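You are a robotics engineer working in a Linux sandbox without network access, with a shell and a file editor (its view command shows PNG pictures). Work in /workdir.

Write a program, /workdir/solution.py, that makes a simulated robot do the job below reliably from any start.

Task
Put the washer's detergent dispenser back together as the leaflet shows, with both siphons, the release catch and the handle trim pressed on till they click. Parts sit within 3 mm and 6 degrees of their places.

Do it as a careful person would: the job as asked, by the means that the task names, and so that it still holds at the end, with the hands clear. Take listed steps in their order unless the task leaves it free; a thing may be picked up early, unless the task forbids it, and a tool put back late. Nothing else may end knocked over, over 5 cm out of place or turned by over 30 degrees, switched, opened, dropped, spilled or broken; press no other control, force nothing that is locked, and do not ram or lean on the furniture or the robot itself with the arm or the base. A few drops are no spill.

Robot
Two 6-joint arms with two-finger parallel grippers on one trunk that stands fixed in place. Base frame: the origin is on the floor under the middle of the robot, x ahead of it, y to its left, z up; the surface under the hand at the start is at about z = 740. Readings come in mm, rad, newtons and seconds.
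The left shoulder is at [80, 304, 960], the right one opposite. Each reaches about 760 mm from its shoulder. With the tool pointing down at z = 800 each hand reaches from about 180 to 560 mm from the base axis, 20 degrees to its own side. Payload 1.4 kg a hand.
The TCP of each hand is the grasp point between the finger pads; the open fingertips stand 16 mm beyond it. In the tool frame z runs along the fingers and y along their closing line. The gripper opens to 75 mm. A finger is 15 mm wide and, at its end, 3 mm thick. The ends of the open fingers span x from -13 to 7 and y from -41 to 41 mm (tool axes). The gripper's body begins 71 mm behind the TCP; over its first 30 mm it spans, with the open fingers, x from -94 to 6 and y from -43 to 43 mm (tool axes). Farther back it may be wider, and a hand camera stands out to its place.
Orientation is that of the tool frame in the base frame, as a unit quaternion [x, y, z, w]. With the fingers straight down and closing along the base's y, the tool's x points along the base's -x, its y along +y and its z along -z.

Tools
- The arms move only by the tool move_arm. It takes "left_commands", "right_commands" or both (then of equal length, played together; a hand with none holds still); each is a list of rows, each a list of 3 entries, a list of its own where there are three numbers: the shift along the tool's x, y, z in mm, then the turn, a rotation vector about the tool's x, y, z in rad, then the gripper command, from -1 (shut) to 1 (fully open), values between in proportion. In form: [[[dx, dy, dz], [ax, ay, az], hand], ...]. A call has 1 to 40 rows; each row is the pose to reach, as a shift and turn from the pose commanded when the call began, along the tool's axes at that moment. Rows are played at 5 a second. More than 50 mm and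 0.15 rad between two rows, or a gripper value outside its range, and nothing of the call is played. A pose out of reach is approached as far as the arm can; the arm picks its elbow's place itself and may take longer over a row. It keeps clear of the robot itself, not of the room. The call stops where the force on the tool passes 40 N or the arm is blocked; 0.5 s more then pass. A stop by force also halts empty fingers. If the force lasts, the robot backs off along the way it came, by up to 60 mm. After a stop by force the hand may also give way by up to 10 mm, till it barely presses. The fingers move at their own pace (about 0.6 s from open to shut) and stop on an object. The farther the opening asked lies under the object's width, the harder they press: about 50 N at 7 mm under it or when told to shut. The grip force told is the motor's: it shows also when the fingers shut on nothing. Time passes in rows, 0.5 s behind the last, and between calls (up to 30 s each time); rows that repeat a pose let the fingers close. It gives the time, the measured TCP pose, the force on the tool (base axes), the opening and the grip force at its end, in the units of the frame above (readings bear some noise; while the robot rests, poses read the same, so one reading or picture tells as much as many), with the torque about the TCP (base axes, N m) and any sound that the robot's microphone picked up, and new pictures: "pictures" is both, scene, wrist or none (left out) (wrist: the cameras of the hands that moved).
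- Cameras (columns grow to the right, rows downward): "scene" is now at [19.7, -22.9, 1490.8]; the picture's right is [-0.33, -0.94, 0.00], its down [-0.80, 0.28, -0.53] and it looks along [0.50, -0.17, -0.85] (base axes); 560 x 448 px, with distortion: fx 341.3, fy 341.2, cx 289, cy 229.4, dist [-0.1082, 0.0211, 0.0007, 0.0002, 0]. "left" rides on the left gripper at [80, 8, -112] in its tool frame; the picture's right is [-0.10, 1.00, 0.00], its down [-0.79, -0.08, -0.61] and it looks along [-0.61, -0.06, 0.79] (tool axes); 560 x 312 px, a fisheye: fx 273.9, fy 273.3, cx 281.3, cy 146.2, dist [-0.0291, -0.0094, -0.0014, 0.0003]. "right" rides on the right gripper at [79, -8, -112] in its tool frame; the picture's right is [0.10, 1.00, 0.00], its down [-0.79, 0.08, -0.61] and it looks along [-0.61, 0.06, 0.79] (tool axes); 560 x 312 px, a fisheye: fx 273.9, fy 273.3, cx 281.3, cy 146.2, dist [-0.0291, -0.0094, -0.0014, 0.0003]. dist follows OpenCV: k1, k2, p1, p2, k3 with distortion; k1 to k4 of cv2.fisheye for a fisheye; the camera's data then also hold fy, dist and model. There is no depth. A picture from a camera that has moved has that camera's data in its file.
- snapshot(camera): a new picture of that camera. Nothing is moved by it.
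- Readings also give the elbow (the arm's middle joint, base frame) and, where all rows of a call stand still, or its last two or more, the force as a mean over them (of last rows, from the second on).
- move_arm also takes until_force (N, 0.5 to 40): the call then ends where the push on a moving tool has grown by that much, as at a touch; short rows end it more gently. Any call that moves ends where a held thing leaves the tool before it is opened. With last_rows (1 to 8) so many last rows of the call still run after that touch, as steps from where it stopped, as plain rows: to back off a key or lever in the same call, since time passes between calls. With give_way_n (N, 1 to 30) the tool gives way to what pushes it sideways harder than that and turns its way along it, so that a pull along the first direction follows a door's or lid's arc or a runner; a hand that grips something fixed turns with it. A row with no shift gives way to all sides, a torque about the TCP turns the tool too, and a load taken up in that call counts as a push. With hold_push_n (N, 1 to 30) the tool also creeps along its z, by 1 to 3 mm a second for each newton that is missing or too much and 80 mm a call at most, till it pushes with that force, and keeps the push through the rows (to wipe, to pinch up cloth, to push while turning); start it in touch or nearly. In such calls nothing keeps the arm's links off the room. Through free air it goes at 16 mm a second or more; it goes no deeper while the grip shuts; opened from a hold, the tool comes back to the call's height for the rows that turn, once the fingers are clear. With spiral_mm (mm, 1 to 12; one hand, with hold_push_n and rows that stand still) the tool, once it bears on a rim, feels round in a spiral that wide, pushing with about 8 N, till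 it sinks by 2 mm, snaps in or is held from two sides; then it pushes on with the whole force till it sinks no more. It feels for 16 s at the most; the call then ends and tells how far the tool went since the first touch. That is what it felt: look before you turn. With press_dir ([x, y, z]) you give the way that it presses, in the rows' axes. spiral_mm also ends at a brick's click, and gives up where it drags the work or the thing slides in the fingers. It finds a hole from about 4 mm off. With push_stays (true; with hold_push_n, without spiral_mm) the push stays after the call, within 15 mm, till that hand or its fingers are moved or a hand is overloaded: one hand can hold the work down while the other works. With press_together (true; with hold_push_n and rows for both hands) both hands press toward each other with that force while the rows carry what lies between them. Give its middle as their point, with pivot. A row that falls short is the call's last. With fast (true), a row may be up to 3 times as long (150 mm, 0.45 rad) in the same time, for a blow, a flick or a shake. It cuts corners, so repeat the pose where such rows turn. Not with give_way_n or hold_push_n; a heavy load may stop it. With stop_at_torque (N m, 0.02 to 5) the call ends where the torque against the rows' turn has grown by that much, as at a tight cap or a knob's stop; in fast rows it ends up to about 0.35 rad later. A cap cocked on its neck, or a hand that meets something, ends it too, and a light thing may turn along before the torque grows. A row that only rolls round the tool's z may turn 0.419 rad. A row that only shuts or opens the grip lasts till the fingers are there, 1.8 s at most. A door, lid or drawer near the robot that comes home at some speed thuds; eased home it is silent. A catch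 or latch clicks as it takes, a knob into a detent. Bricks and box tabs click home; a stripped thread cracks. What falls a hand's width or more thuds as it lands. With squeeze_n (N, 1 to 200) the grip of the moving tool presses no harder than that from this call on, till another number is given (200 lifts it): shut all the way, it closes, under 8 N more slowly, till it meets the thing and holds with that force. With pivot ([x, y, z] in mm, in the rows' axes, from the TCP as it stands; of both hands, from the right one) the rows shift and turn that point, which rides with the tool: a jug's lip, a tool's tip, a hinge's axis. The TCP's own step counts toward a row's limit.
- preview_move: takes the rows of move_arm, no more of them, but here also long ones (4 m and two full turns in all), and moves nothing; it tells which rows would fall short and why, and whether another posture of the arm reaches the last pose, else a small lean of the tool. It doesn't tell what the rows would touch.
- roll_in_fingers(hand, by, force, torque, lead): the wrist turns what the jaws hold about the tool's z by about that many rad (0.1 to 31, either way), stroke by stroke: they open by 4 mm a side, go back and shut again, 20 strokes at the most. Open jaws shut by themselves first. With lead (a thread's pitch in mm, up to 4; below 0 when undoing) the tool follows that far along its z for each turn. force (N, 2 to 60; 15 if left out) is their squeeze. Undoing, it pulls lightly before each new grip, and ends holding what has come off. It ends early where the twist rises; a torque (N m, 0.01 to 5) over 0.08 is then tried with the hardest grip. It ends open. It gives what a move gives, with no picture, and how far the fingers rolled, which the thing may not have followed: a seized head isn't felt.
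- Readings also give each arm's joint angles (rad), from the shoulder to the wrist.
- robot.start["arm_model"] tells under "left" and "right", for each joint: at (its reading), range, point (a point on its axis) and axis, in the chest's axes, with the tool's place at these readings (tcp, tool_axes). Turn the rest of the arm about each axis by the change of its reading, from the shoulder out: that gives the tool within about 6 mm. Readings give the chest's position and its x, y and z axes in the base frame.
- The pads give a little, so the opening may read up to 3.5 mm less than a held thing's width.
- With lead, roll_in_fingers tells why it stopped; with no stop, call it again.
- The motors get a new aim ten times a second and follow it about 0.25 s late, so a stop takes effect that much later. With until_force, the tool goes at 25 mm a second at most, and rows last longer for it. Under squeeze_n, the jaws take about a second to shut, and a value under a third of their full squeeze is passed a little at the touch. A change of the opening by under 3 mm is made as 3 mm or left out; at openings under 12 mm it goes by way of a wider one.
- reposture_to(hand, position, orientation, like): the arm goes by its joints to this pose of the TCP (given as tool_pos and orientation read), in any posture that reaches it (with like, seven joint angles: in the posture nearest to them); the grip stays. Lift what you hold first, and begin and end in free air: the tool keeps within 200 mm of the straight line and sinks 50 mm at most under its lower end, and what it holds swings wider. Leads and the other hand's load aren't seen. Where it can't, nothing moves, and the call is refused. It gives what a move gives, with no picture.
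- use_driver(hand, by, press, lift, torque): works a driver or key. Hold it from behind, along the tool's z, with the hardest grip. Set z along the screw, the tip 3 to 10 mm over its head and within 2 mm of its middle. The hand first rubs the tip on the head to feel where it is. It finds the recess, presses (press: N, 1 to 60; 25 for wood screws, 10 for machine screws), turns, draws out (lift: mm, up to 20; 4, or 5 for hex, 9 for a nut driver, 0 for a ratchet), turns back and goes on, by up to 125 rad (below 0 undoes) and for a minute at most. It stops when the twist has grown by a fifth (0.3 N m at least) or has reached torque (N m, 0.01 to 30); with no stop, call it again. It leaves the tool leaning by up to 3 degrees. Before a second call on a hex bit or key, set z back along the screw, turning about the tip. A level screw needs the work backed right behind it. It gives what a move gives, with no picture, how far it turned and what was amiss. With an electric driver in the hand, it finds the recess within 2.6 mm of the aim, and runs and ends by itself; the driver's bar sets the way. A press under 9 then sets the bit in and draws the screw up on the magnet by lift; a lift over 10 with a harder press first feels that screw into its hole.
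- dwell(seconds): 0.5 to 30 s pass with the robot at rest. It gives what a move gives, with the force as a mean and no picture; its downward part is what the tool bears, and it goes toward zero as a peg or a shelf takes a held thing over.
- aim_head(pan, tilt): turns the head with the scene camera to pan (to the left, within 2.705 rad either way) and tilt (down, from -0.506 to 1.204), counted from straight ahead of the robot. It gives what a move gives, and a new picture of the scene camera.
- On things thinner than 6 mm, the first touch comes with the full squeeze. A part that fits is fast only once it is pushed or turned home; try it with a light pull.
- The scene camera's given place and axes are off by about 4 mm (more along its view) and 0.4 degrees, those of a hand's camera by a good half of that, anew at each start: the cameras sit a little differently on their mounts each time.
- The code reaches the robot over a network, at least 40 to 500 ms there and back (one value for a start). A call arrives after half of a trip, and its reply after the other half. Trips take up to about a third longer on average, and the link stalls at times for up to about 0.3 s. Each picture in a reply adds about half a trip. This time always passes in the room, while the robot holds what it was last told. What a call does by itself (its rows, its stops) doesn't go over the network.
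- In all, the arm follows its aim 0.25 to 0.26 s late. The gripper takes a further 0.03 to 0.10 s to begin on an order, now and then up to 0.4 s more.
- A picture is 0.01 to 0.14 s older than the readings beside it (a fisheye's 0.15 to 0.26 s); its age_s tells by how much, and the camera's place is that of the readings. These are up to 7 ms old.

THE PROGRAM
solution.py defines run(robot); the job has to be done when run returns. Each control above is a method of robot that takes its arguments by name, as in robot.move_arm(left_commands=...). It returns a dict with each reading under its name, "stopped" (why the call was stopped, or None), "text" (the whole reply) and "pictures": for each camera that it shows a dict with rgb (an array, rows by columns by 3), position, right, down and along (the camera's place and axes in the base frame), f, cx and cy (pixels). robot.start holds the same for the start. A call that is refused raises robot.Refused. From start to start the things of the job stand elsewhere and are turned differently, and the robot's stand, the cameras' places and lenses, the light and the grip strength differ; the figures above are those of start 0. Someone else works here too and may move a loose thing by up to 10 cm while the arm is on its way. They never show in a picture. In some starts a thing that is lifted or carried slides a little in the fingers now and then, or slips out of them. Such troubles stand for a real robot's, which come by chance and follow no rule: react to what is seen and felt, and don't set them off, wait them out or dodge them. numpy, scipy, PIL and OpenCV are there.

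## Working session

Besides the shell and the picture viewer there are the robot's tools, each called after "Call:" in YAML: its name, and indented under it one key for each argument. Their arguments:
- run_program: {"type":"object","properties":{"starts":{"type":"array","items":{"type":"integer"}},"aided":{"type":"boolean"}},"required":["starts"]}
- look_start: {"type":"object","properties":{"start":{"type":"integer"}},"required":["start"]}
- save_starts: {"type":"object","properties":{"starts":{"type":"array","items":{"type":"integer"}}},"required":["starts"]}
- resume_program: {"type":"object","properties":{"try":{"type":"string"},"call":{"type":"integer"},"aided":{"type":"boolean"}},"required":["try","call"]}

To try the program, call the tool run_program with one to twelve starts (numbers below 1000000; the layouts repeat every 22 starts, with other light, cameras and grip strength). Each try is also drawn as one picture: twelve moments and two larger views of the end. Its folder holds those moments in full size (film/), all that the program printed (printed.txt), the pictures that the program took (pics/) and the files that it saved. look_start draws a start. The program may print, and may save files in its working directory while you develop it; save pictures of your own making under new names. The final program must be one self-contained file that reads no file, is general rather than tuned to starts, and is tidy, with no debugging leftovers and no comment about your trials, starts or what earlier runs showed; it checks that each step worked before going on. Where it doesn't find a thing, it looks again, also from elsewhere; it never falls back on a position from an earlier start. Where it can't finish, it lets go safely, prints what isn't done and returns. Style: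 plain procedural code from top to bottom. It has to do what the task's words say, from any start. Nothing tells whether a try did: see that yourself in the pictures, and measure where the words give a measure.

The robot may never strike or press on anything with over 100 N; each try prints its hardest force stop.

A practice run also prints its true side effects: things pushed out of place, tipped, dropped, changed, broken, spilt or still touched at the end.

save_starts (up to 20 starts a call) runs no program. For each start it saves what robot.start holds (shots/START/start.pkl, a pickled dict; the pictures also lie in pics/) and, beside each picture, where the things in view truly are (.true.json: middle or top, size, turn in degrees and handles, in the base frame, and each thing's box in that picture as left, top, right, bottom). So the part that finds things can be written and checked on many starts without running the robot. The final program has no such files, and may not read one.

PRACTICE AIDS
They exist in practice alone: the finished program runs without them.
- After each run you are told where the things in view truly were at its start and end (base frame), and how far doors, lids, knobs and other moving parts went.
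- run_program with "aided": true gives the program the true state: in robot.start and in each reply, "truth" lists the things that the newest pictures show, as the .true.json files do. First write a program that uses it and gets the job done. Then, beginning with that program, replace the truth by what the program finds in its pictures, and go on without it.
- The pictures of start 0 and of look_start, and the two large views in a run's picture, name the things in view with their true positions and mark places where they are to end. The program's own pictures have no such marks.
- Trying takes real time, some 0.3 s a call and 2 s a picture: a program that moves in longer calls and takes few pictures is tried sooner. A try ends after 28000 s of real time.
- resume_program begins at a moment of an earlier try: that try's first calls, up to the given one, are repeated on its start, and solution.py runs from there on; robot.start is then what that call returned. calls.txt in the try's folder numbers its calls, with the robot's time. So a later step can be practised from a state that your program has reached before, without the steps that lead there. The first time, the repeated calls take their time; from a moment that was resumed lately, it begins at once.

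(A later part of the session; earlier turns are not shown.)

```bash
cd /workdir && wc -l src/*.py dev/* && cat dev/build.sh
```

```text
   121 src/p1_geometry.py
   143 src/p2_shapes.py
   250 src/p3_vision.py
   102 src/p4_moves.py
   151 src/p5_looking.py
   121 src/p6_room.py
   249 src/p7_planning.py
   403 src/p8_skills.py
    48 src/p9_run.py
    99 dev/base.py
     5 dev/build.sh
    13 dev/crop.py
    15 dev/e1.py
    21 dev/e2.py
    18 dev/e3.py
    17 dev/e4.py
     7 dev/e5.py
    74 dev/eng0.py
    26 dev/layouts.py
    31 dev/log.py
    14 dev/mont.py
    36 dev/off.py
     8 dev/r1.py
     8 dev/resume.py
    34 dev/view.py
    52 dev/vis0.py
    99 dev/x0.py
    20 dev/x1.py
     8 dev/x2.py
    34 dev/x3.py
    17 dev/x4.py
    13 dev/x5.py
    31 dev/y1.py
    33 dev/y2.py
    16 dev/y3.py
  2337 total
#!/bin/bash
# dev build (with logging); "final" strips the DEV lines
cd /workdir
if [ "$1" = final ]; then cat src/p*.py | grep -v '# DEV$' > solution.py; else cat src/p*.py dev/log.py "$@" > solution.py; fi
python -c "import ast;ast.parse(open('solution.py').read())"; python -m pyflakes solution.py 2>/dev/null | head; wc -l solution.py
```

```bash
cd /workdir && cat src/p1*.py src/p2*.py
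```

```text
"""Puts the washer's detergent dispenser together in the order of its leaflet.

Lengths are in mm, poses are 4x4 matrices. Every part has its origin in the middle of its
underside, with x to the right, y to the rear and z up as it sits in the dispenser.
"""
import cv2
import numpy as np
from scipy.linalg import block_diag
from scipy.spatial import ConvexHull
from scipy.spatial.transform import Rotation

TABLE_Z = 740.0
X, Y, Z = np.eye(3)
DEG = np.pi / 180
HALF_TURN = np.diag([-1.0, -1.0, 1.0, 1.0])


# ---------------------------------------------------------------- poses

def turn(vector):
    return Rotation.from_rotvec(vector).as_matrix()


def pose(place=(0, 0, 0), axes=np.eye(3)):
    place, axes = np.asarray(place, float), np.asarray(axes, float)
    T = np.zeros(np.broadcast_shapes(place.shape[:-1], axes.shape[:-2]) + (4, 4))
    T[..., :3, :3], T[..., :3, 3], T[..., 3, 3] = axes, place, 1
    return T


def inv(T):
    return np.linalg.inv(T)


def apply(T, points):
    return np.asarray(points, float) @ np.swapaxes(T[..., :3, :3], -1, -2) + (T[:3, 3] if T.ndim == 2 else T[..., None, :3, 3])


def unit(v):
    return v / (np.linalg.norm(v, axis=-1, keepdims=True) + 1e-12)


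def to_pose(step):
    return pose(step[:3], turn(step[3:]))


def to_step(T):
    return np.r_[T[:3, 3], Rotation.from_matrix(T[:3, :3]).as_rotvec()]


def shifted(T, by):
    return pose(by) @ T


def turned(T, vector, about):
    R = turn(vector)
    return pose(about - R @ about, R) @ T


def angle_between(a, b):
    return np.arccos(np.clip(np.sum(unit(a) * unit(b), -1), -1, 1))


def aligning(a, b):
    """The smallest turn that takes direction a to direction b."""
    return unit(np.cross(a, b)) * angle_between(a, b)


# ---------------------------------------------------------------- the arms

SIDE = {'left': 1.0, 'right': -1.0}
OTHER = {'left': 'right', 'right': 'left'}
DOWN = np.diag([-1.0, 1.0, -1.0])
JOINT_LOW = np.array([-2.58, -1.535, 0.035, -1.535, 0.035, -2.059])
JOINT_HIGH = np.array([3.01, 2.059, 3.054, 1.535, 3.106, 2.059])
JOINT_STIFFNESS = np.array([80, 105, 48, 9, 9, 9]) * 1e3  # N mm per rad
UPPER_ARM, FOREARM, FOREARM_RISE, WRIST_LINK, SHOULDER_OUT = 264.0, 245.0, 60.0, 74.0, 20.0
WRIST_IN_TOOL = np.array([-44.0, 0.0, -166.3])


def arm_base(hand):
    return np.array([60.0, 300.0 * SIDE[hand], 960.0])


def joints_for(hand, T):
    """Joint angles for tool poses, and how much room is left to the nearest limit (below 0: out of reach)."""
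    s, R = SIDE[hand], T[..., :3, :3]
    wrist = T[..., :3, 3] + R @ WRIST_IN_TOOL - arm_base(hand)
    swing = np.arctan2(wrist[..., 1], wrist[..., 0])
    cos, sin, along = np.cos(swing), np.sin(swing), R[..., 2]
    lean = np.arctan2(along[..., 0] * cos + along[..., 1] * sin, -along[..., 2])
    aside = np.arcsin(np.clip(along[..., 1] * cos - along[..., 0] * sin, -1, 1))
    out = np.hypot(wrist[..., 0], wrist[..., 1]) - SHOULDER_OUT - WRIST_LINK * np.sin(lean)
    up = wrist[..., 2] + WRIST_LINK * np.cos(lean)
    a, b, span = UPPER_ARM, np.hypot(FOREARM, FOREARM_RISE), np.hypot(out, up)
    bend = np.arccos(np.clip((span ** 2 - a * a - b * b) / (2 * a * b), -1, 0.99))
    shoulder = np.arctan2(out, up) - np.arctan2(b * np.sin(bend), a + b * np.cos(bend))
    elbow = bend + np.arctan2(FOREARM_RISE, FOREARM)
    level = -np.stack([np.cos(lean) * cos, np.cos(lean) * sin, np.sin(lean)], -1)
    roll = np.arctan2(np.sum(np.cross(level, R[..., 0]) * along, -1), np.sum(level * R[..., 0], -1))
    q = np.stack([-s * swing, shoulder, elbow, np.pi - lean - shoulder - elbow, np.pi / 2 + s * aside, -s * roll], -1)
    return q, np.minimum(np.minimum(q - JOINT_LOW, JOINT_HIGH - q).min(-1), (a + b - span) / 100)


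def arm_points(hand, q):
    """Shoulder, elbow and the two wrist points, with the tool's axes."""
    s = SIDE[hand]
    swing, fore, lean = -s * q[0], q[1] + q[2], np.pi - q[1] - q[2] - q[3]
    out = np.cumsum([SHOULDER_OUT, UPPER_ARM * np.sin(q[1]), FOREARM * np.sin(fore) - FOREARM_RISE * np.cos(fore),
                     WRIST_LINK * np.sin(lean)])
    up = np.cumsum([0, UPPER_ARM * np.cos(q[1]), FOREARM * np.cos(fore) + FOREARM_RISE * np.sin(fore),
                    -WRIST_LINK * np.cos(lean)])
    points = arm_base(hand) + np.stack([out * np.cos(swing), out * np.sin(swing), up], 1)
    return points, turn(Z * swing) @ turn(-Y * lean) @ turn(X * s * (q[4] - np.pi / 2)) @ DOWN @ turn(-Z * s * q[5])


def tool_for(hand, q):
    points, R = arm_points(hand, q)
    return pose(points[-1] - R @ WRIST_IN_TOOL, R)


# ---------------------------------------------------------------- shapes

def within(boxes, points):
    return ((points[:, None] > boxes[:, 0::2]) & (points[:, None] < boxes[:, 1::2])).all(-1).any(-1)


def skin(box, spacing):
    """Points all over the surface of a box."""
    ticks = [np.linspace(low, high, int((high - low) / spacing) + 2) for low, high in np.reshape(box, (3, 2))]
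    faces = [np.meshgrid(*[t[[0, -1]] if i == k else t for i, t in enumerate(ticks)]) for k in range(3)]
    return np.unique(np.concatenate([np.stack(face, -1).reshape(-1, 3) for face in faces]), axis=0)


def solid(boxes=(), cylinders=(), spacing=2.0, most=99):
    """A shape of boxes (x, x, y, y, z, z) and upright cylinders (x, y, radius, z, z).

    Its edges are sampled as rows of point, direction and the normals of the two faces that meet there.
    """
    boxes, cylinders = np.array(boxes, float).reshape(-1, 6), np.array(cylinders, float).reshape(-1, 5)
    edges, axes = [], np.eye(3)
    for box in boxes:
        for k in range(3):
            u, v, length = (k + 1) % 3, (k + 2) % 3, box[2 * k + 1] - box[2 * k]
            count = np.clip(int(length / spacing), 3, most) if length > 3.5 else 0
            for t in box[2 * k] + length * (np.arange(count) + 0.5) / max(count, 1):
                for i, j in np.ndindex(2, 2):
                    point = axes[k] * t + axes[u] * box[2 * u + i] + axes[v] * box[2 * v + j]
                    edges.append([point, axes[k], axes[u] * (2 * i - 1), axes[v] * (2 * j - 1)])
    for x, y, radius, low, high in cylinders:
        for a in np.linspace(0, 2 * np.pi, int(2 * np.pi * radius / spacing), endpoint=False):
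            out = np.array([np.cos(a), np.sin(a), 0])
            edges += [[out * radius + (x, y, z), np.cross(Z, out), out, Z * up] for z, up in ((low, -1), (high, 1))]
    edges = np.array(edges)
    cores = np.array([[x - r * 0.7, x + r * 0.7, y - r * 0.7, y + r * 0.7, low, high] for x, y, r, low, high in cylinders])
    hulls = np.array([[x - r, x + r, y - r, y + r, low, high] for x, y, r, low, high in cylinders])
    opaque, bulk = np.vstack([boxes, cores.reshape(-1, 6)]), np.vstack([boxes, hulls.reshape(-1, 6)])
    point, a, b = edges[:, 0], edges[:, 2] * 0.15, edges[:, 3] * 0.15
    buried = within(opaque, point + a + b) | within(opaque, point + a - b) | within(opaque, point - a + b)
    corners = np.concatenate([skin(box, 1e3) for box in bulk])
    return {'edges': edges[~buried], 'cylinders': cylinders, 'opaque': opaque, 'bulk': bulk, 'spacing': spacing,
            'corners': corners, 'skin': np.concatenate([skin(box, 1.4) for box in bulk]),
            'middle': (corners.min(0) + corners.max(0)) / 2, 'size': np.ptp(corners, axis=0)}


def dispenser_boxes():
    boxes = [(-78, 78, -95, -92, 0, 50), (-78, 78, 92, 95, 0, 50), (-78, 78, -95, 95, 0, 3), (-56.25, -32.25, 73, 92, 0, 40)]
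    boxes += [(x - 1.5, x + 1.5, -95, 95, 0, 50) for x in (-76.5, -12, 34, 76.5)]
    for x in (-55, 55):
        boxes += [(x - 7.5, x - 5.5, -93, -80, 0, 50), (x + 5.5, x + 7.5, -93, -80, 0, 50), (x - 7.5, x + 7.5, -82, -80, 0, 50)]
    return boxes


def plate_boxes(width):
    return [(-width / 2, width / 2, -2, 2, 0, 44.5), (-11, 11, -2, 2, 43, 65)]


def rest_boxes():
    walls = [(x - 19, x + 19, y - 1.5, y + 1.5, 5, 20) for x in (-50, 50) for y in (-49, -41)]
    return [(-100, 100, -65, 65, 0, 6)] + walls + [(x - 8, x + 8, y - 1.5, y + 1.5, 5, 20) for x in (-75, 75) for y in (28, 52)]


def panel_boxes():
    hooks = [box for x in (-55, 55) for box in ((x - 4, x + 4, 7, 21, 50, 56.5), (x - 4, x + 4, 13, 21, 26.5, 51))]
    return [(-95, 95, -8, 8, 0, 66)] + hooks


# A finger in the tool's frame: rows of z, the x of its back and its thickness. Its front is at x = 7.
FINGER = np.array([(16, -4, 2), (12.4, -7.6, 2.3), (4.4, -15, 3.8), (-3.6, -20.7, 5.2), (-13.6, -27, 7.1), (-25.6, -34.7, 12.2),
                   (-38, -56, 20), (-50, -98, 28), (-68, -98, 31)])
PALM = np.array([(-98, 8, -50, 50, -100, -64), (-76, -12, -32, 32, -200, -100)], float)


def finger_corners(opening, sign, rows):
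    return np.array([(x, sign * (opening / 2 + out), z) for z, back, thick in rows for x in (back, 7.2) for out in (0, thick)])


def open_fingers():
    """The edges by which the hand's camera sees the outline of its open fingers."""
    edges = []
    for sign in (-1, 1):
        for (z0, back0, thick0), (z1, back1, thick1) in zip(FINGER[1:5], FINGER[2:6]):
            inner = np.array([(back0, sign * 37.5, z0), (back1, sign * 37.5, z1)]), -sign * Y, unit(-X + 0.8 * Z)
            outer = np.array([(7.2, sign * (37.5 + thick0), z0), (7.2, sign * (37.5 + thick1), z1)]), X, sign * Y
            for ends, a, b in (inner, outer):
                edges += [[point, unit(ends[1] - ends[0]), a, b] for point in np.linspace(*ends, 9, endpoint=False)]
    return {'edges': np.array(edges), 'cylinders': [], 'opaque': np.zeros((0, 6)), 'middle': np.zeros(3), 'size': 1e3}


POSTS = [(11, 52, 4.5, 3, 35), (55.25, 56, 4.5, 3, 35)]
SHAPE = {
    'dispenser': solid(dispenser_boxes(), POSTS, 3.0),
    'blue siphon': solid((), [(0, 0, 9, 0, 35)], 1.5),
    'green siphon': solid((), [(0, 0, 9, 0, 35)], 1.5),
    'softener cover': solid([(-24.5, 24.5, -45, 45, 6, 9), (-20.5, 20.5, -42, 42, 0, 7), (-3, 3, -20, 20, 8, 26)]),
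    'release catch': solid([(-15, 15, -9.5, 9.5, 0, 22)], (), 1.5),
    'gel flap': solid(plate_boxes(60), (), 1.0, 20),
    'bleach baffle': solid(plate_boxes(38), (), 1.0, 20),
    'front panel': solid(panel_boxes(), [(x, 0, 2.5, 65, 73) for x in (-35, 35)], 1.5, 20),
    'handle trim': solid([(-55, 55, -8, 8, 0, 14)], (), 1.2, 24),
    'rest': solid(rest_boxes(), (), 4.0),
    'leaflet': solid([(-210, 210, 0, 4, 0, 297)], (), 8.0),
    'site': solid([(-100, 100, -115, 100, 0, 2)], (), 50.0),
    'fingers': open_fingers(),
}
# The ways a thing can rest: the direction in its own frame that then points up, first as it is usually found.
RESTS = {'dispenser': [Z], 'rest': [Z], 'leaflet': [(0, -0.5, 0.866)], 'blue siphon': [X, Z], 'green siphon': [X, Z],
         'softener cover': [Z, (0.62, 0, -0.785)], 'release catch': [Z, X, Y], 'gel flap': [Z, Y], 'bleach baffle': [Z, Y],
         'front panel': [Z, Y, (0, -0.9, 0.44)], 'handle trim': [Z]}
SIPHONS, PLATES = ('blue siphon', 'green siphon'), ('gel flap', 'bleach baffle')
ROUNDING = {'release catch': 1.5, 'blue siphon': 1.5, 'green siphon': 1.5, 'gel flap': 3.0, 'bleach baffle': 3.0}
HUES = {'blue siphon': (95, 155), 'gel flap': (160, 197), 'green siphon': (198, 250), 'bleach baffle': (270, 328),
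        'release catch': (335, 385), 'softener cover': (35, 88)}

# The parts in the leaflet's order: their seat in the dispenser, how far above it they meet their guide, and whether they click.
PARTS = {
    'blue siphon': ((11, 52, 7.5), 27.5, True),
    'green siphon': ((55.25, 56, 7.5), 27.5, True),
    'softener cover': ((11, 49, 44), 6, False),
    'release catch': ((-44.25, 82, 40), 9, True),
    'gel flap': ((-44.25, 45, 3), 47, False),
    'bleach baffle': ((55.25, 12, 3), 47, False),
    'front panel': ((0, -103.75, 1.5), 22, False),
    'handle trim': ((0, -103.75, 67.5), 7, True),
}
# Where the fingers can hold a thing: the point between their pads, their closing line, the width there, and a cost.
SIPHON_HOLDS = [((0, 0, z), (np.cos(a), np.sin(a), 0), 18, 0) for z in (31, 22) for a in np.arange(6) * np.pi / 6]
HOLDS = {
    'dispenser': [((-12, y, 39), X, 4, (y / 50) ** 2) for y in (-70, -50, -25, 24, 68)],
    'blue siphon': SIPHON_HOLDS,
    'green siphon': SIPHON_HOLDS,
    'softener cover': [((0, y, 20), X, 6, abs(y) / 40) for y in (-12, 0, 12)] + [((0, 0, 20), Y, 40, 0.4)],
    'release catch': [((0, 0, z), axis, width, 0) for z in (17, 11) for axis, width in ((X, 30), (Y, 19))],
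    'gel flap': [((0, 0, 57), Y, 4, 0), ((0, 0, 56), X, 22, 0.6)],
    'bleach baffle': [((0, 0, 57), Y, 4, 0), ((0, 0, 56), X, 22, 0.6)],
    'front panel': [((x, 0, z), Y, 16, (x / 60) ** 2) for x in (-80, -20, 0, 20, 80) for z in (60, 50)],
    'handle trim': [((x, 0, 9), Y, 16, (x / 35) ** 2) for x in (-40, -20, 0, 20, 40)],
}
# By how many degrees the fingers may meet a loose thing askew: about the vertical, and about the thing's length.
SKEWS = {'softener cover': ((-30, -15, 0, 15, 30), (0,)), 'release catch': ((-20, -10, 0, 10, 20), (0,)),
         'front panel': ((-10, 0, 10), (-30, -20, -10, 0, 10, 20, 30)), 'handle trim': ((-40, -25, -12, 0, 12, 25, 40), (-10, 0, 10)),
         'blue siphon': ((-30, -15, 0, 15, 30), (0,)), 'green siphon': ((-30, -15, 0, 15, 30), (0,))}
```

```bash
cd /workdir && cat src/p3*.py src/p4*.py
```

```text
# ---------------------------------------------------------------- pictures

BLOOM = 0.4  # pixels by which glare and blur may widen or narrow an outline all round
SHRINK = 0.6  # mm by which gloss and rounded edges may make a thing look smaller or larger


def project(view, points):
    """Pixels of points given in the camera's frame."""
    k, x, y, z = view['dist'], points[..., 0], points[..., 1], points[..., 2]
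    if view['model'] == 'fisheye':
        r = np.hypot(x, y) + 1e-9
        t = np.minimum(np.arctan2(r, z), 1.5)
        scale = t * (1 + t ** 2 * (k[0] + t ** 2 * (k[1] + t ** 2 * (k[2] + t ** 2 * k[3])))) / r
        a, b = x * scale, y * scale
    else:
        x, y = np.clip(x / np.maximum(z, 1), -2, 2), np.clip(y / np.maximum(z, 1), -2, 2)
        r = x * x + y * y
        scale = 1 + r * (k[0] + r * (k[1] + r * k[4]))
        a = x * scale + 2 * k[2] * x * y + k[3] * (r + 2 * x * x)
        b = y * scale + 2 * k[3] * x * y + k[2] * (r + 2 * y * y)
    return np.stack([view['f'] * a + view['cx'], view['fy'] * b + view['cy']], -1)


def rays(view, pixels):
    """Directions in the camera's frame in which the pixels look."""
    matrix = np.array([[view['f'], 0, view['cx']], [0, view['fy'], view['cy']], [0, 0, 1]])
    undistort = cv2.fisheye.undistortPoints if view['model'] == 'fisheye' else cv2.undistortPoints
    flat = undistort(np.array(pixels, float).reshape(-1, 1, 2), matrix, np.array(view['dist'], float))[:, 0]
    return unit(np.c_[flat, np.ones(len(flat))]).reshape(np.shape(pixels)[:-1] + (3,))


def sample(image, pixels):
    flat = pixels.reshape(-1, 2).astype(np.float32)
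    grid = np.pad(flat, ((0, 500 - len(flat) % 500), (0, 0))).reshape(-1, 500, 2)
    values = cv2.remap(image, grid, None, cv2.INTER_LINEAR, borderMode=cv2.BORDER_REPLICATE)
    return values.reshape((-1,) + image.shape[2:])[:len(flat)].reshape(pixels.shape[:-1] + image.shape[2:])


def in_picture(view, pixels, border=4):
    rows, columns = view['rgb'].shape[:2]
    fits = (pixels > border).all(-1) & (pixels[..., 0] < columns - 1 - border) & (pixels[..., 1] < rows - 1 - border)
    if view['model'] == 'fisheye':
        fits &= np.linalg.norm(pixels - (view['cx'], view['cy']), axis=-1) < 265
    return fits


def make_view(picture):
    """A picture with its camera's pose and its colours balanced on the grey gripper or on the white things."""
    view = dict(picture, maps={}, screens=[])
    axes = np.array([picture['right'], picture['down'], picture['along']]).T
    view['pose'] = pose(picture['position'], Rotation.from_matrix(axes).as_matrix())
    view['colour'] = rgb = picture['rgb'].astype(np.float32)
    if picture['model'] == 'fisheye':
        neutral = rgb[-40:-10, 220:340].reshape(-1, 3).mean(0)
    else:
        pixels = rgb.reshape(-1, 3)
        pixels = pixels[pixels.max(1) < 252]
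        neutral = np.median(pixels[pixels.sum(1) >= np.percentile(pixels.sum(1), 85)], 0)
    view['log'] = np.log(cv2.GaussianBlur(rgb, (0, 0), 0.5) * (neutral.mean() / neutral).astype(np.float32) + 8)
    return view


def likeness(view, name):
    """A map that is about 1 higher on the named thing than around it."""
    if name not in view['maps']:
        log = view['log']
        a, b = log[..., 0] - log[..., 1], log[..., 2] - log[..., 1]
        strength = np.hypot(a, b)
        if name in HUES:
            low, high = HUES[name]
            off = np.abs((np.degrees(np.arctan2(b, a)) - (low + high) / 2 + 180) % 360 - 180) - (high - low) / 2
            value = np.clip((strength - (0.33 if name == 'blue siphon' else 0.2)) / 0.35, 0, 1) * np.clip(1 - off / 8, 0, 1)
        elif name == 'fingers':
            value = -log.mean(2) / 0.3
        elif name == 'front panel':
            value = (0.45 * log[..., 1] + 2.2 * np.clip(a - b, -0.5, 0.05) - 2 * np.clip(strength - 0.35, 0, 0.4)) / 0.5
        else:
            value = (log[..., 1] + 1.2 * np.clip(a - b, -0.5, 0.05) - 2 * np.clip(strength - 0.35, 0, 0.4)) / 0.5
        view['maps'][name] = value.astype(np.float32)
    return view['maps'][name]


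def ray_hits(boxes, starts, ways, reach, grow=-0.05):
    ways = np.where(np.abs(ways) < 1e-9, 1e-9, ways)[:, None]
    t1, t2 = (boxes[:, 0::2] - grow - starts[:, None]) / ways, (boxes[:, 1::2] + grow - starts[:, None]) / ways
    enter, leave = np.minimum(t1, t2).max(-1), np.maximum(t1, t2).min(-1)
    return ((enter < leave) & (leave > 0) & (enter < reach)).any(1)


def screened(view, points):
    """Which points (camera frame) lie behind the fingers or behind other things."""
    hidden = np.zeros(len(points), bool)
    for kind, T, body in view['screens']:
        eye, local = T[:3, 3], apply(T, points)
        if kind == 'boxes':
            hidden |= ray_hits(body, local + unit(eye - local) * 2.5, eye - local, 1, 1.2)
        else:
            start, rate = local @ body[:, :3].T + body[:, 3] - 0.8, (eye - local) @ body[:, :3].T
            t = -start / np.where(np.abs(rate) < 1e-9, 1e-9, rate)
            enter, leave = np.where(rate < 0, t, 0).max(1), np.where(rate >= 0, t, 1).min(1)
            hidden |= np.maximum(enter, 0) < np.minimum(leave, 1)
    return hidden


def outline(view, name, T):
    """The edges in sight of a thing at pose T in the camera's frame.

    Gives their points (the thing's frame), pixels, normals in the picture, whether the thing's likeness
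    falls off along that normal, and the share of its edges that is in sight.
    """
    shape, eye = SHAPE[name], inv(T)[:3, 3]
    edges = [shape['edges']]
    for x, y, radius, low, high in shape['cylinders']:
        toward = np.array([eye[0] - x, eye[1] - y, 0])
        spread = np.arccos(min(1, radius / np.linalg.norm(toward)))
        for sign in (-1, 1):
            out = turn(Z * sign * spread) @ unit(toward)
            edges.append([[out * radius + (x, y, z), Z, unit(toward), 2 * out - unit(toward)]
                          for z in np.arange(low + 2, high - 1.9, shape['spacing'] * 0.7)])
    point, along, a, b = np.concatenate(edges).transpose(1, 0, 2)
    sight = unit(eye - point)
    face_a, face_b = np.sum(sight * a, 1), np.sum(sight * b, 1)
    keep = (np.maximum(face_a, face_b) > 0.12) & ~ray_hits(shape['opaque'], point, eye - point, 1)
    out = a + b
    if name == 'dispenser':
        out = np.where(a[:, 2:] > 0.5, b, a)
        keep &= (np.maximum(a[:, 2], b[:, 2]) > 0.5) & (point[:, 2] > 38)
        border = np.ones(len(point), bool)
    else:
        border = (face_a * face_b <= 0) & ~ray_hits(shape['opaque'], point + out * 0.8, -sight, 1e3)
        if name == 'handle trim':
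            top = np.where(a[:, 2] > 0.5, face_a, np.where(b[:, 2] > 0.5, face_b, -1)) > 0.12
            out, border, keep = np.where(a[:, 2:] > 0.5, b, a), top, keep & top
    if name in ROUNDING:
        square = np.abs(np.sum(a * b, 1)) < 0.01
        rounded = np.abs(along[:, 1]) > 0.5 if name in PLATES else square & (np.minimum(a[:, 2], b[:, 2]) > -0.5)
        bulge = unit(np.abs(face_b)[:, None] * a + np.abs(face_a)[:, None] * b) - a - b
        point, keep = point + ROUNDING[name] * bulge * rounded[:, None], keep & (border | ~rounded)
    point, along, out, border = point[keep], along[keep], out[keep], border[keep]
    seen = apply(T, point)
    pixel = project(view, seen)
    tangent = project(view, apply(T, point + along * 0.1)) - pixel
    normal = unit(tangent[:, ::-1] * (-1, 1))
    normal *= np.where(np.sum((project(view, apply(T, point + out * 0.1)) - pixel) * normal, 1) < 0, -1, 1)[:, None]
    clear = in_picture(view, pixel) & ~screened(view, seen)
    return point[clear], pixel[clear], normal[clear], border[clear], clear.sum() / max(len(clear), 1)


def either_way(view, name):
    """Whether the thing may be lighter or darker than what is behind it, as the white panel is from close by."""
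    return name == 'front panel' and view['model'] == 'fisheye'


def contrast(view, name, pixel, normal, shifts, blur):
    """How well an outline parts the thing's likeness from its surroundings, for each shift in the picture."""
    key = (name, blur)
    if key not in view['maps']:
        view['maps'][key] = cv2.GaussianBlur(likeness(view, name), (0, 0), blur)
    image, at, gap = view['maps'][key], pixel + shifts[:, None], normal * (0.7 + blur)
    drop = (sample(image, at - gap) - sample(image, at + gap)) / 0.6
    return np.clip(np.maximum(drop, -1.5 * drop) if either_way(view, name) else drop, -0.5, 1).mean(1)


def search(view, name, guesses, stiffness, reach, step=2.0):
    """Slides each guess (camera frame) by up to reach pixels, on the way that a stiffness matrix makes easiest.

    Gives rows of score, slid pose and guess, best first.
    """
    line = np.arange(-np.ceil(reach / step), np.ceil(reach / step) + 1) * step
    shifts = np.stack(np.meshgrid(line, line), -1).reshape(-1, 2)
    found = []
    for T in guesses:
        _, pixel, normal, border, share = outline(view, name, T)
        pixel, normal = (pixel, normal) if either_way(view, name) else (pixel[border], normal[border])
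        if len(pixel) < 8:
            continue
        some = np.linspace(0, len(pixel) - 1, min(len(pixel), 140)).astype(int)
        scores = contrast(view, name, pixel[some], normal[some], shifts, step * 0.5)
        scores -= 0.04 * np.sum((shifts / (reach + step)) ** 2, 1)
        centre = apply(T, SHAPE[name]['middle'])
        ray = rays(view, project(view, centre) + shifts[scores.argmax()])
        slide = ray * (ray @ stiffness @ centre) / (ray @ stiffness @ ray) - centre
        found.append((scores.max() * min(1, 0.4 + 1.5 * share), shifted(T, slide), T))
    return sorted(found, key=lambda item: -item[0])


def edge_offsets(view, name, pixel, normal, border, reach):
    """For each edge point the distance along its normal to the edge in the picture, and a weight."""
    steps = np.arange(-reach - 1, reach + 1.01, 0.5)
    line = pixel[:, None] + steps[:, None] * normal[:, None]
    aside = (normal[:, ::-1] * (-0.8, 0.8))[:, None]
    colour = sum(sample(view['colour'], line + k * aside) for k in (-1, 0, 1)) / 3
    slope = np.linalg.norm(colour[:, 2:] - colour[:, :-2], axis=2) / 1.73
    line, steps = line[:, 1:-1], steps[1:-1]
    like = likeness(view, name)
    inner, outer = sample(like, line - 1.8 * normal[:, None]), sample(like, line + 1.8 * normal[:, None])
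    trust = np.clip((inner - outer) / 0.4, 0, 1)
    crease = np.clip(np.minimum(inner, outer) * 2, 0, 1) if name in HUES else np.ones_like(inner)
    trust = np.where(border[:, None], trust, 0.6 * crease * (reach < 2.6))
    trust = np.maximum(trust, 0.6 * either_way(view, name))
    peak = (slope[:, 1:-1] > slope[:, :-2]) & (slope[:, 1:-1] >= slope[:, 2:])
    merit = np.where(peak, np.sqrt(slope * 1.0)[:, 1:-1] * trust[:, 1:-1], 0) * np.exp(-0.5 * (steps[1:-1] / reach) ** 2)
    rows, best = np.arange(len(pixel)), merit.argmax(1) + 1
    before, top, after = slope[rows, best - 1], slope[rows, best], slope[rows, best + 1]
    offset = steps[best] + np.clip(0.25 * (before - after) / np.minimum(before - 2 * top + after, -1e-6), -0.5, 0.5)
    return offset, np.clip((top - 2.5) / 12, 0, 1) * trust[rows, best] * (merit.max(1) > 0)


def refine(view, name, T, prior, information, reaches=(5, 4, 3, 2, 2, 1.5)):
    """Fits the thing's edges to the picture, held toward a prior pose (information: about the thing's own axes).

    Gives the pose in the camera's frame, the share of its border that fits, and what the picture tells of the pose.
    """
    fit, told = 0.0, np.zeros((6, 6))
    for reach in reaches:
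        point, pixel, normal, border, in_sight = outline(view, name, T)
        if border.sum() < 8:
            return T, 0.0, told
        offset, weight = edge_offsets(view, name, pixel, normal, border, reach)
        nudges = np.diag([0.1, 0.1, 0.1, 0.002, 0.002, 0.002])
        rates = np.stack([np.sum((project(view, apply(T @ to_pose(n), point)) - pixel) * normal, 1) / n.sum() for n in nudges], 1)
        nearer = rates[:, :3] @ (inv(T)[:3, 3] - SHAPE[name]['middle'])
        rates, held = np.c_[rates, border * BLOOM, nearer * SHRINK / np.median(SHAPE[name]['size'])], block_diag(information, 1, 1)
        away, step = np.r_[to_step(inv(prior) @ T), 0, 0], np.zeros(8)
        for width in (reach * 0.6, reach * 0.4, reach * 0.25, max(0.35, reach * 0.15)):
            miss = offset - rates @ step
            share = weight / (1 + (miss / width) ** 2) ** 1.5 / (0.5 + 0.25 * reach) ** 2
            told = rates.T @ (rates * share[:, None])
            step = np.linalg.solve(told + held, rates.T @ (share * offset) - held @ away)
        T, told = T @ to_pose(step[:6]), told[:6, :6]
        fit = np.mean((np.abs(offset - rates @ step) < 0.8)[border] * np.clip(weight[border] * 3, 0, 1))
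    return T, fit * (1 if name == 'dispenser' else min(1, 0.3 + 2 * in_sight)), told


def spread(millimetres, degrees, frame=np.eye(4)):
    """Information matrix for standard deviations along and about the axes of a frame, given in the thing's own."""
    into = np.kron(np.eye(2), frame[:3, :3].T)
    into[:3, 3:] = frame[:3, :3].T @ np.cross(np.eye(3), frame[:3, 3]).T
    return into.T @ np.diag(1 / np.r_[np.broadcast_to(millimetres, 3), np.broadcast_to(degrees, 3) * DEG] ** 2) @ into


def gripper_screens(camera_in_tool, opening):
    screens = [('boxes', camera_in_tool, PALM)]
    for sign in (-1, 1):
        for rows in (slice(0, 5), slice(4, 7), slice(6, 9)):
            planes = np.unique(ConvexHull(finger_corners(opening, sign, FINGER[rows])).equations.round(5), axis=0)
            screens.append(('planes', camera_in_tool, planes))
    return screens


# ---------------------------------------------------------------- moving

hands = {'left': {}, 'right': {}}


def true_pose_at(hand, read, drift=None):
    """Where the tool truly is at a reading; the drift is an offset of each joint and a shift of the whole arm."""
    drift = hands[hand]['drift'] if drift is None else drift
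    return shifted(tool_for(hand, joints_for(hand, read)[0] + drift[:6]), drift[6:])


def reading_for(hand, T):
    drift = hands[hand]['drift']
    return tool_for(hand, joints_for(hand, shifted(T, -drift[6:]))[0] - drift[:6])


def tool(hand):
    return true_pose_at(hand, hands[hand]['read'])


def note(reply):
    for hand, state in hands.items():
        if hand + '_tool_pos' in reply:
            state['read'] = pose(reply[hand + '_tool_pos'], Rotation.from_quat(reply[hand + '_orientation']).as_matrix())
            state['width'], state['joints'] = reply[hand + '_gripper_width'], reply[hand + '_joint angles']
    return reply


def take_aim(robot, hand):
    """Commands the pose where the hand is, for after a move that fell short nothing tells what is commanded."""
    state = hands[hand]
    state['aim'] = shifted(state['read'], Z * 3)
    try:
        note(robot.reposture_to(hand=hand, position=state['aim'][:3, 3].tolist(), like=list(state['joints']),
                                orientation=Rotation.from_matrix(state['aim'][:3, :3]).as_quat().tolist()))
    except robot.Refused:
        LOG('reposture refused')  # DEV
        state['aim'] = state['read']


def play(robot, hand, path, pictures='none'):
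    """Sends the hand along poses as its motors read them; gives the last reply."""
    state = hands[hand]
    for first in range(0, len(path), 40):
        part = path[first:first + 40]
        steps = [to_step(inv(state['aim']) @ T) for T in part]
        rows = [[step[:3].tolist(), step[3:].tolist(), float(np.clip(state['opening'] / 37.5 - 1, -1, 1))] for step in steps]
        wanted = pictures if first + 40 >= len(path) else 'none'
        reply = note(robot.move_arm(**{hand + '_commands': rows}, pictures=wanted))
        globals()['SENT'] = part[-1]; SAID(hand, reply)  # DEV
        state['clicked'] |= any(sound in str(reply.get('heard')) for sound in ('snap', 'click'))
        state['aim'] = part[-1]
        state['short'] = bool(reply['stopped']) or 'out of reach' in reply['text']
        if state['short']:
            take_aim(robot, hand)
            break
    return reply


def line(start, end, pace=25.0, swing=0.1):
    """Poses on the straight way between two poses, at most pace mm and swing rad apart."""
    step = to_step(inv(start) @ end)
    count = int(max(np.linalg.norm(step[:3]) / pace, np.linalg.norm(step[3:]) / swing)) + 1
    return [start @ to_pose(step * (k + 1) / count) for k in range(count)]


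def arc(hand, start, end):
    """Poses on the way between two poses on which all joints turn evenly, easing in and out."""
    first, last = joints_for(hand, start)[0], joints_for(hand, end)[0]
    fine = np.array([tool_for(hand, q) for q in np.linspace(first, last, 13)])
    steps = np.array([to_step(inv(a) @ b) for a, b in zip(fine, fine[1:])])
    longest = max(np.linalg.norm(steps[:, :3], axis=1).max() / 32, np.linalg.norm(steps[:, 3:], axis=1).max() / 0.1)
    share = np.linspace(0, 1, int(12 * longest * 1.3) + 2)[1:]
    share = 0.4 * share + 0.6 * share ** 2 * (3 - 2 * share)
    return [tool_for(hand, first + (last - first) * u) for u in share]


def slide(robot, hand, target, pace=12.0, pictures='none'):
    """Moves the tool straight from where it truly is to a true pose."""
    aim = hands[hand]['aim']
    path = line(aim, aim @ inv(tool(hand)) @ target, pace, pace / 200)
    return play(robot, hand, path + path[-1:], pictures)


def lower(robot, hand, depth, pace=3.0):
    """Lowers the aim straight down; the soft arm presses on whatever stops it. Gives how far it sank and the reply."""
    state = hands[hand]
    level, path = state['read'][2, 3], line(state['aim'], shifted(state['aim'], -Z * depth), pace)
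    reply = play(robot, hand, path + path[-1:] * 2)
    return level - state['read'][2, 3], reply


def bearing(hand, T, newtons, point):
    """The pose to command so that the soft arm, held up at a pose, bears straight down at a point of the tool."""
    q = joints_for(hand, T)[0]
    levers = np.array([apply(tool_for(hand, q + nudge) - tool_for(hand, q), point)[2] / 1e-4 for nudge in np.eye(6) * 1e-4])
    return tool_for(hand, q - newtons * levers / JOINT_STIFFNESS)


def set_jaws(robot, hand, opening):
    hands[hand]['opening'] = opening
    play(robot, hand, [hands[hand]['aim']] * 6)
```

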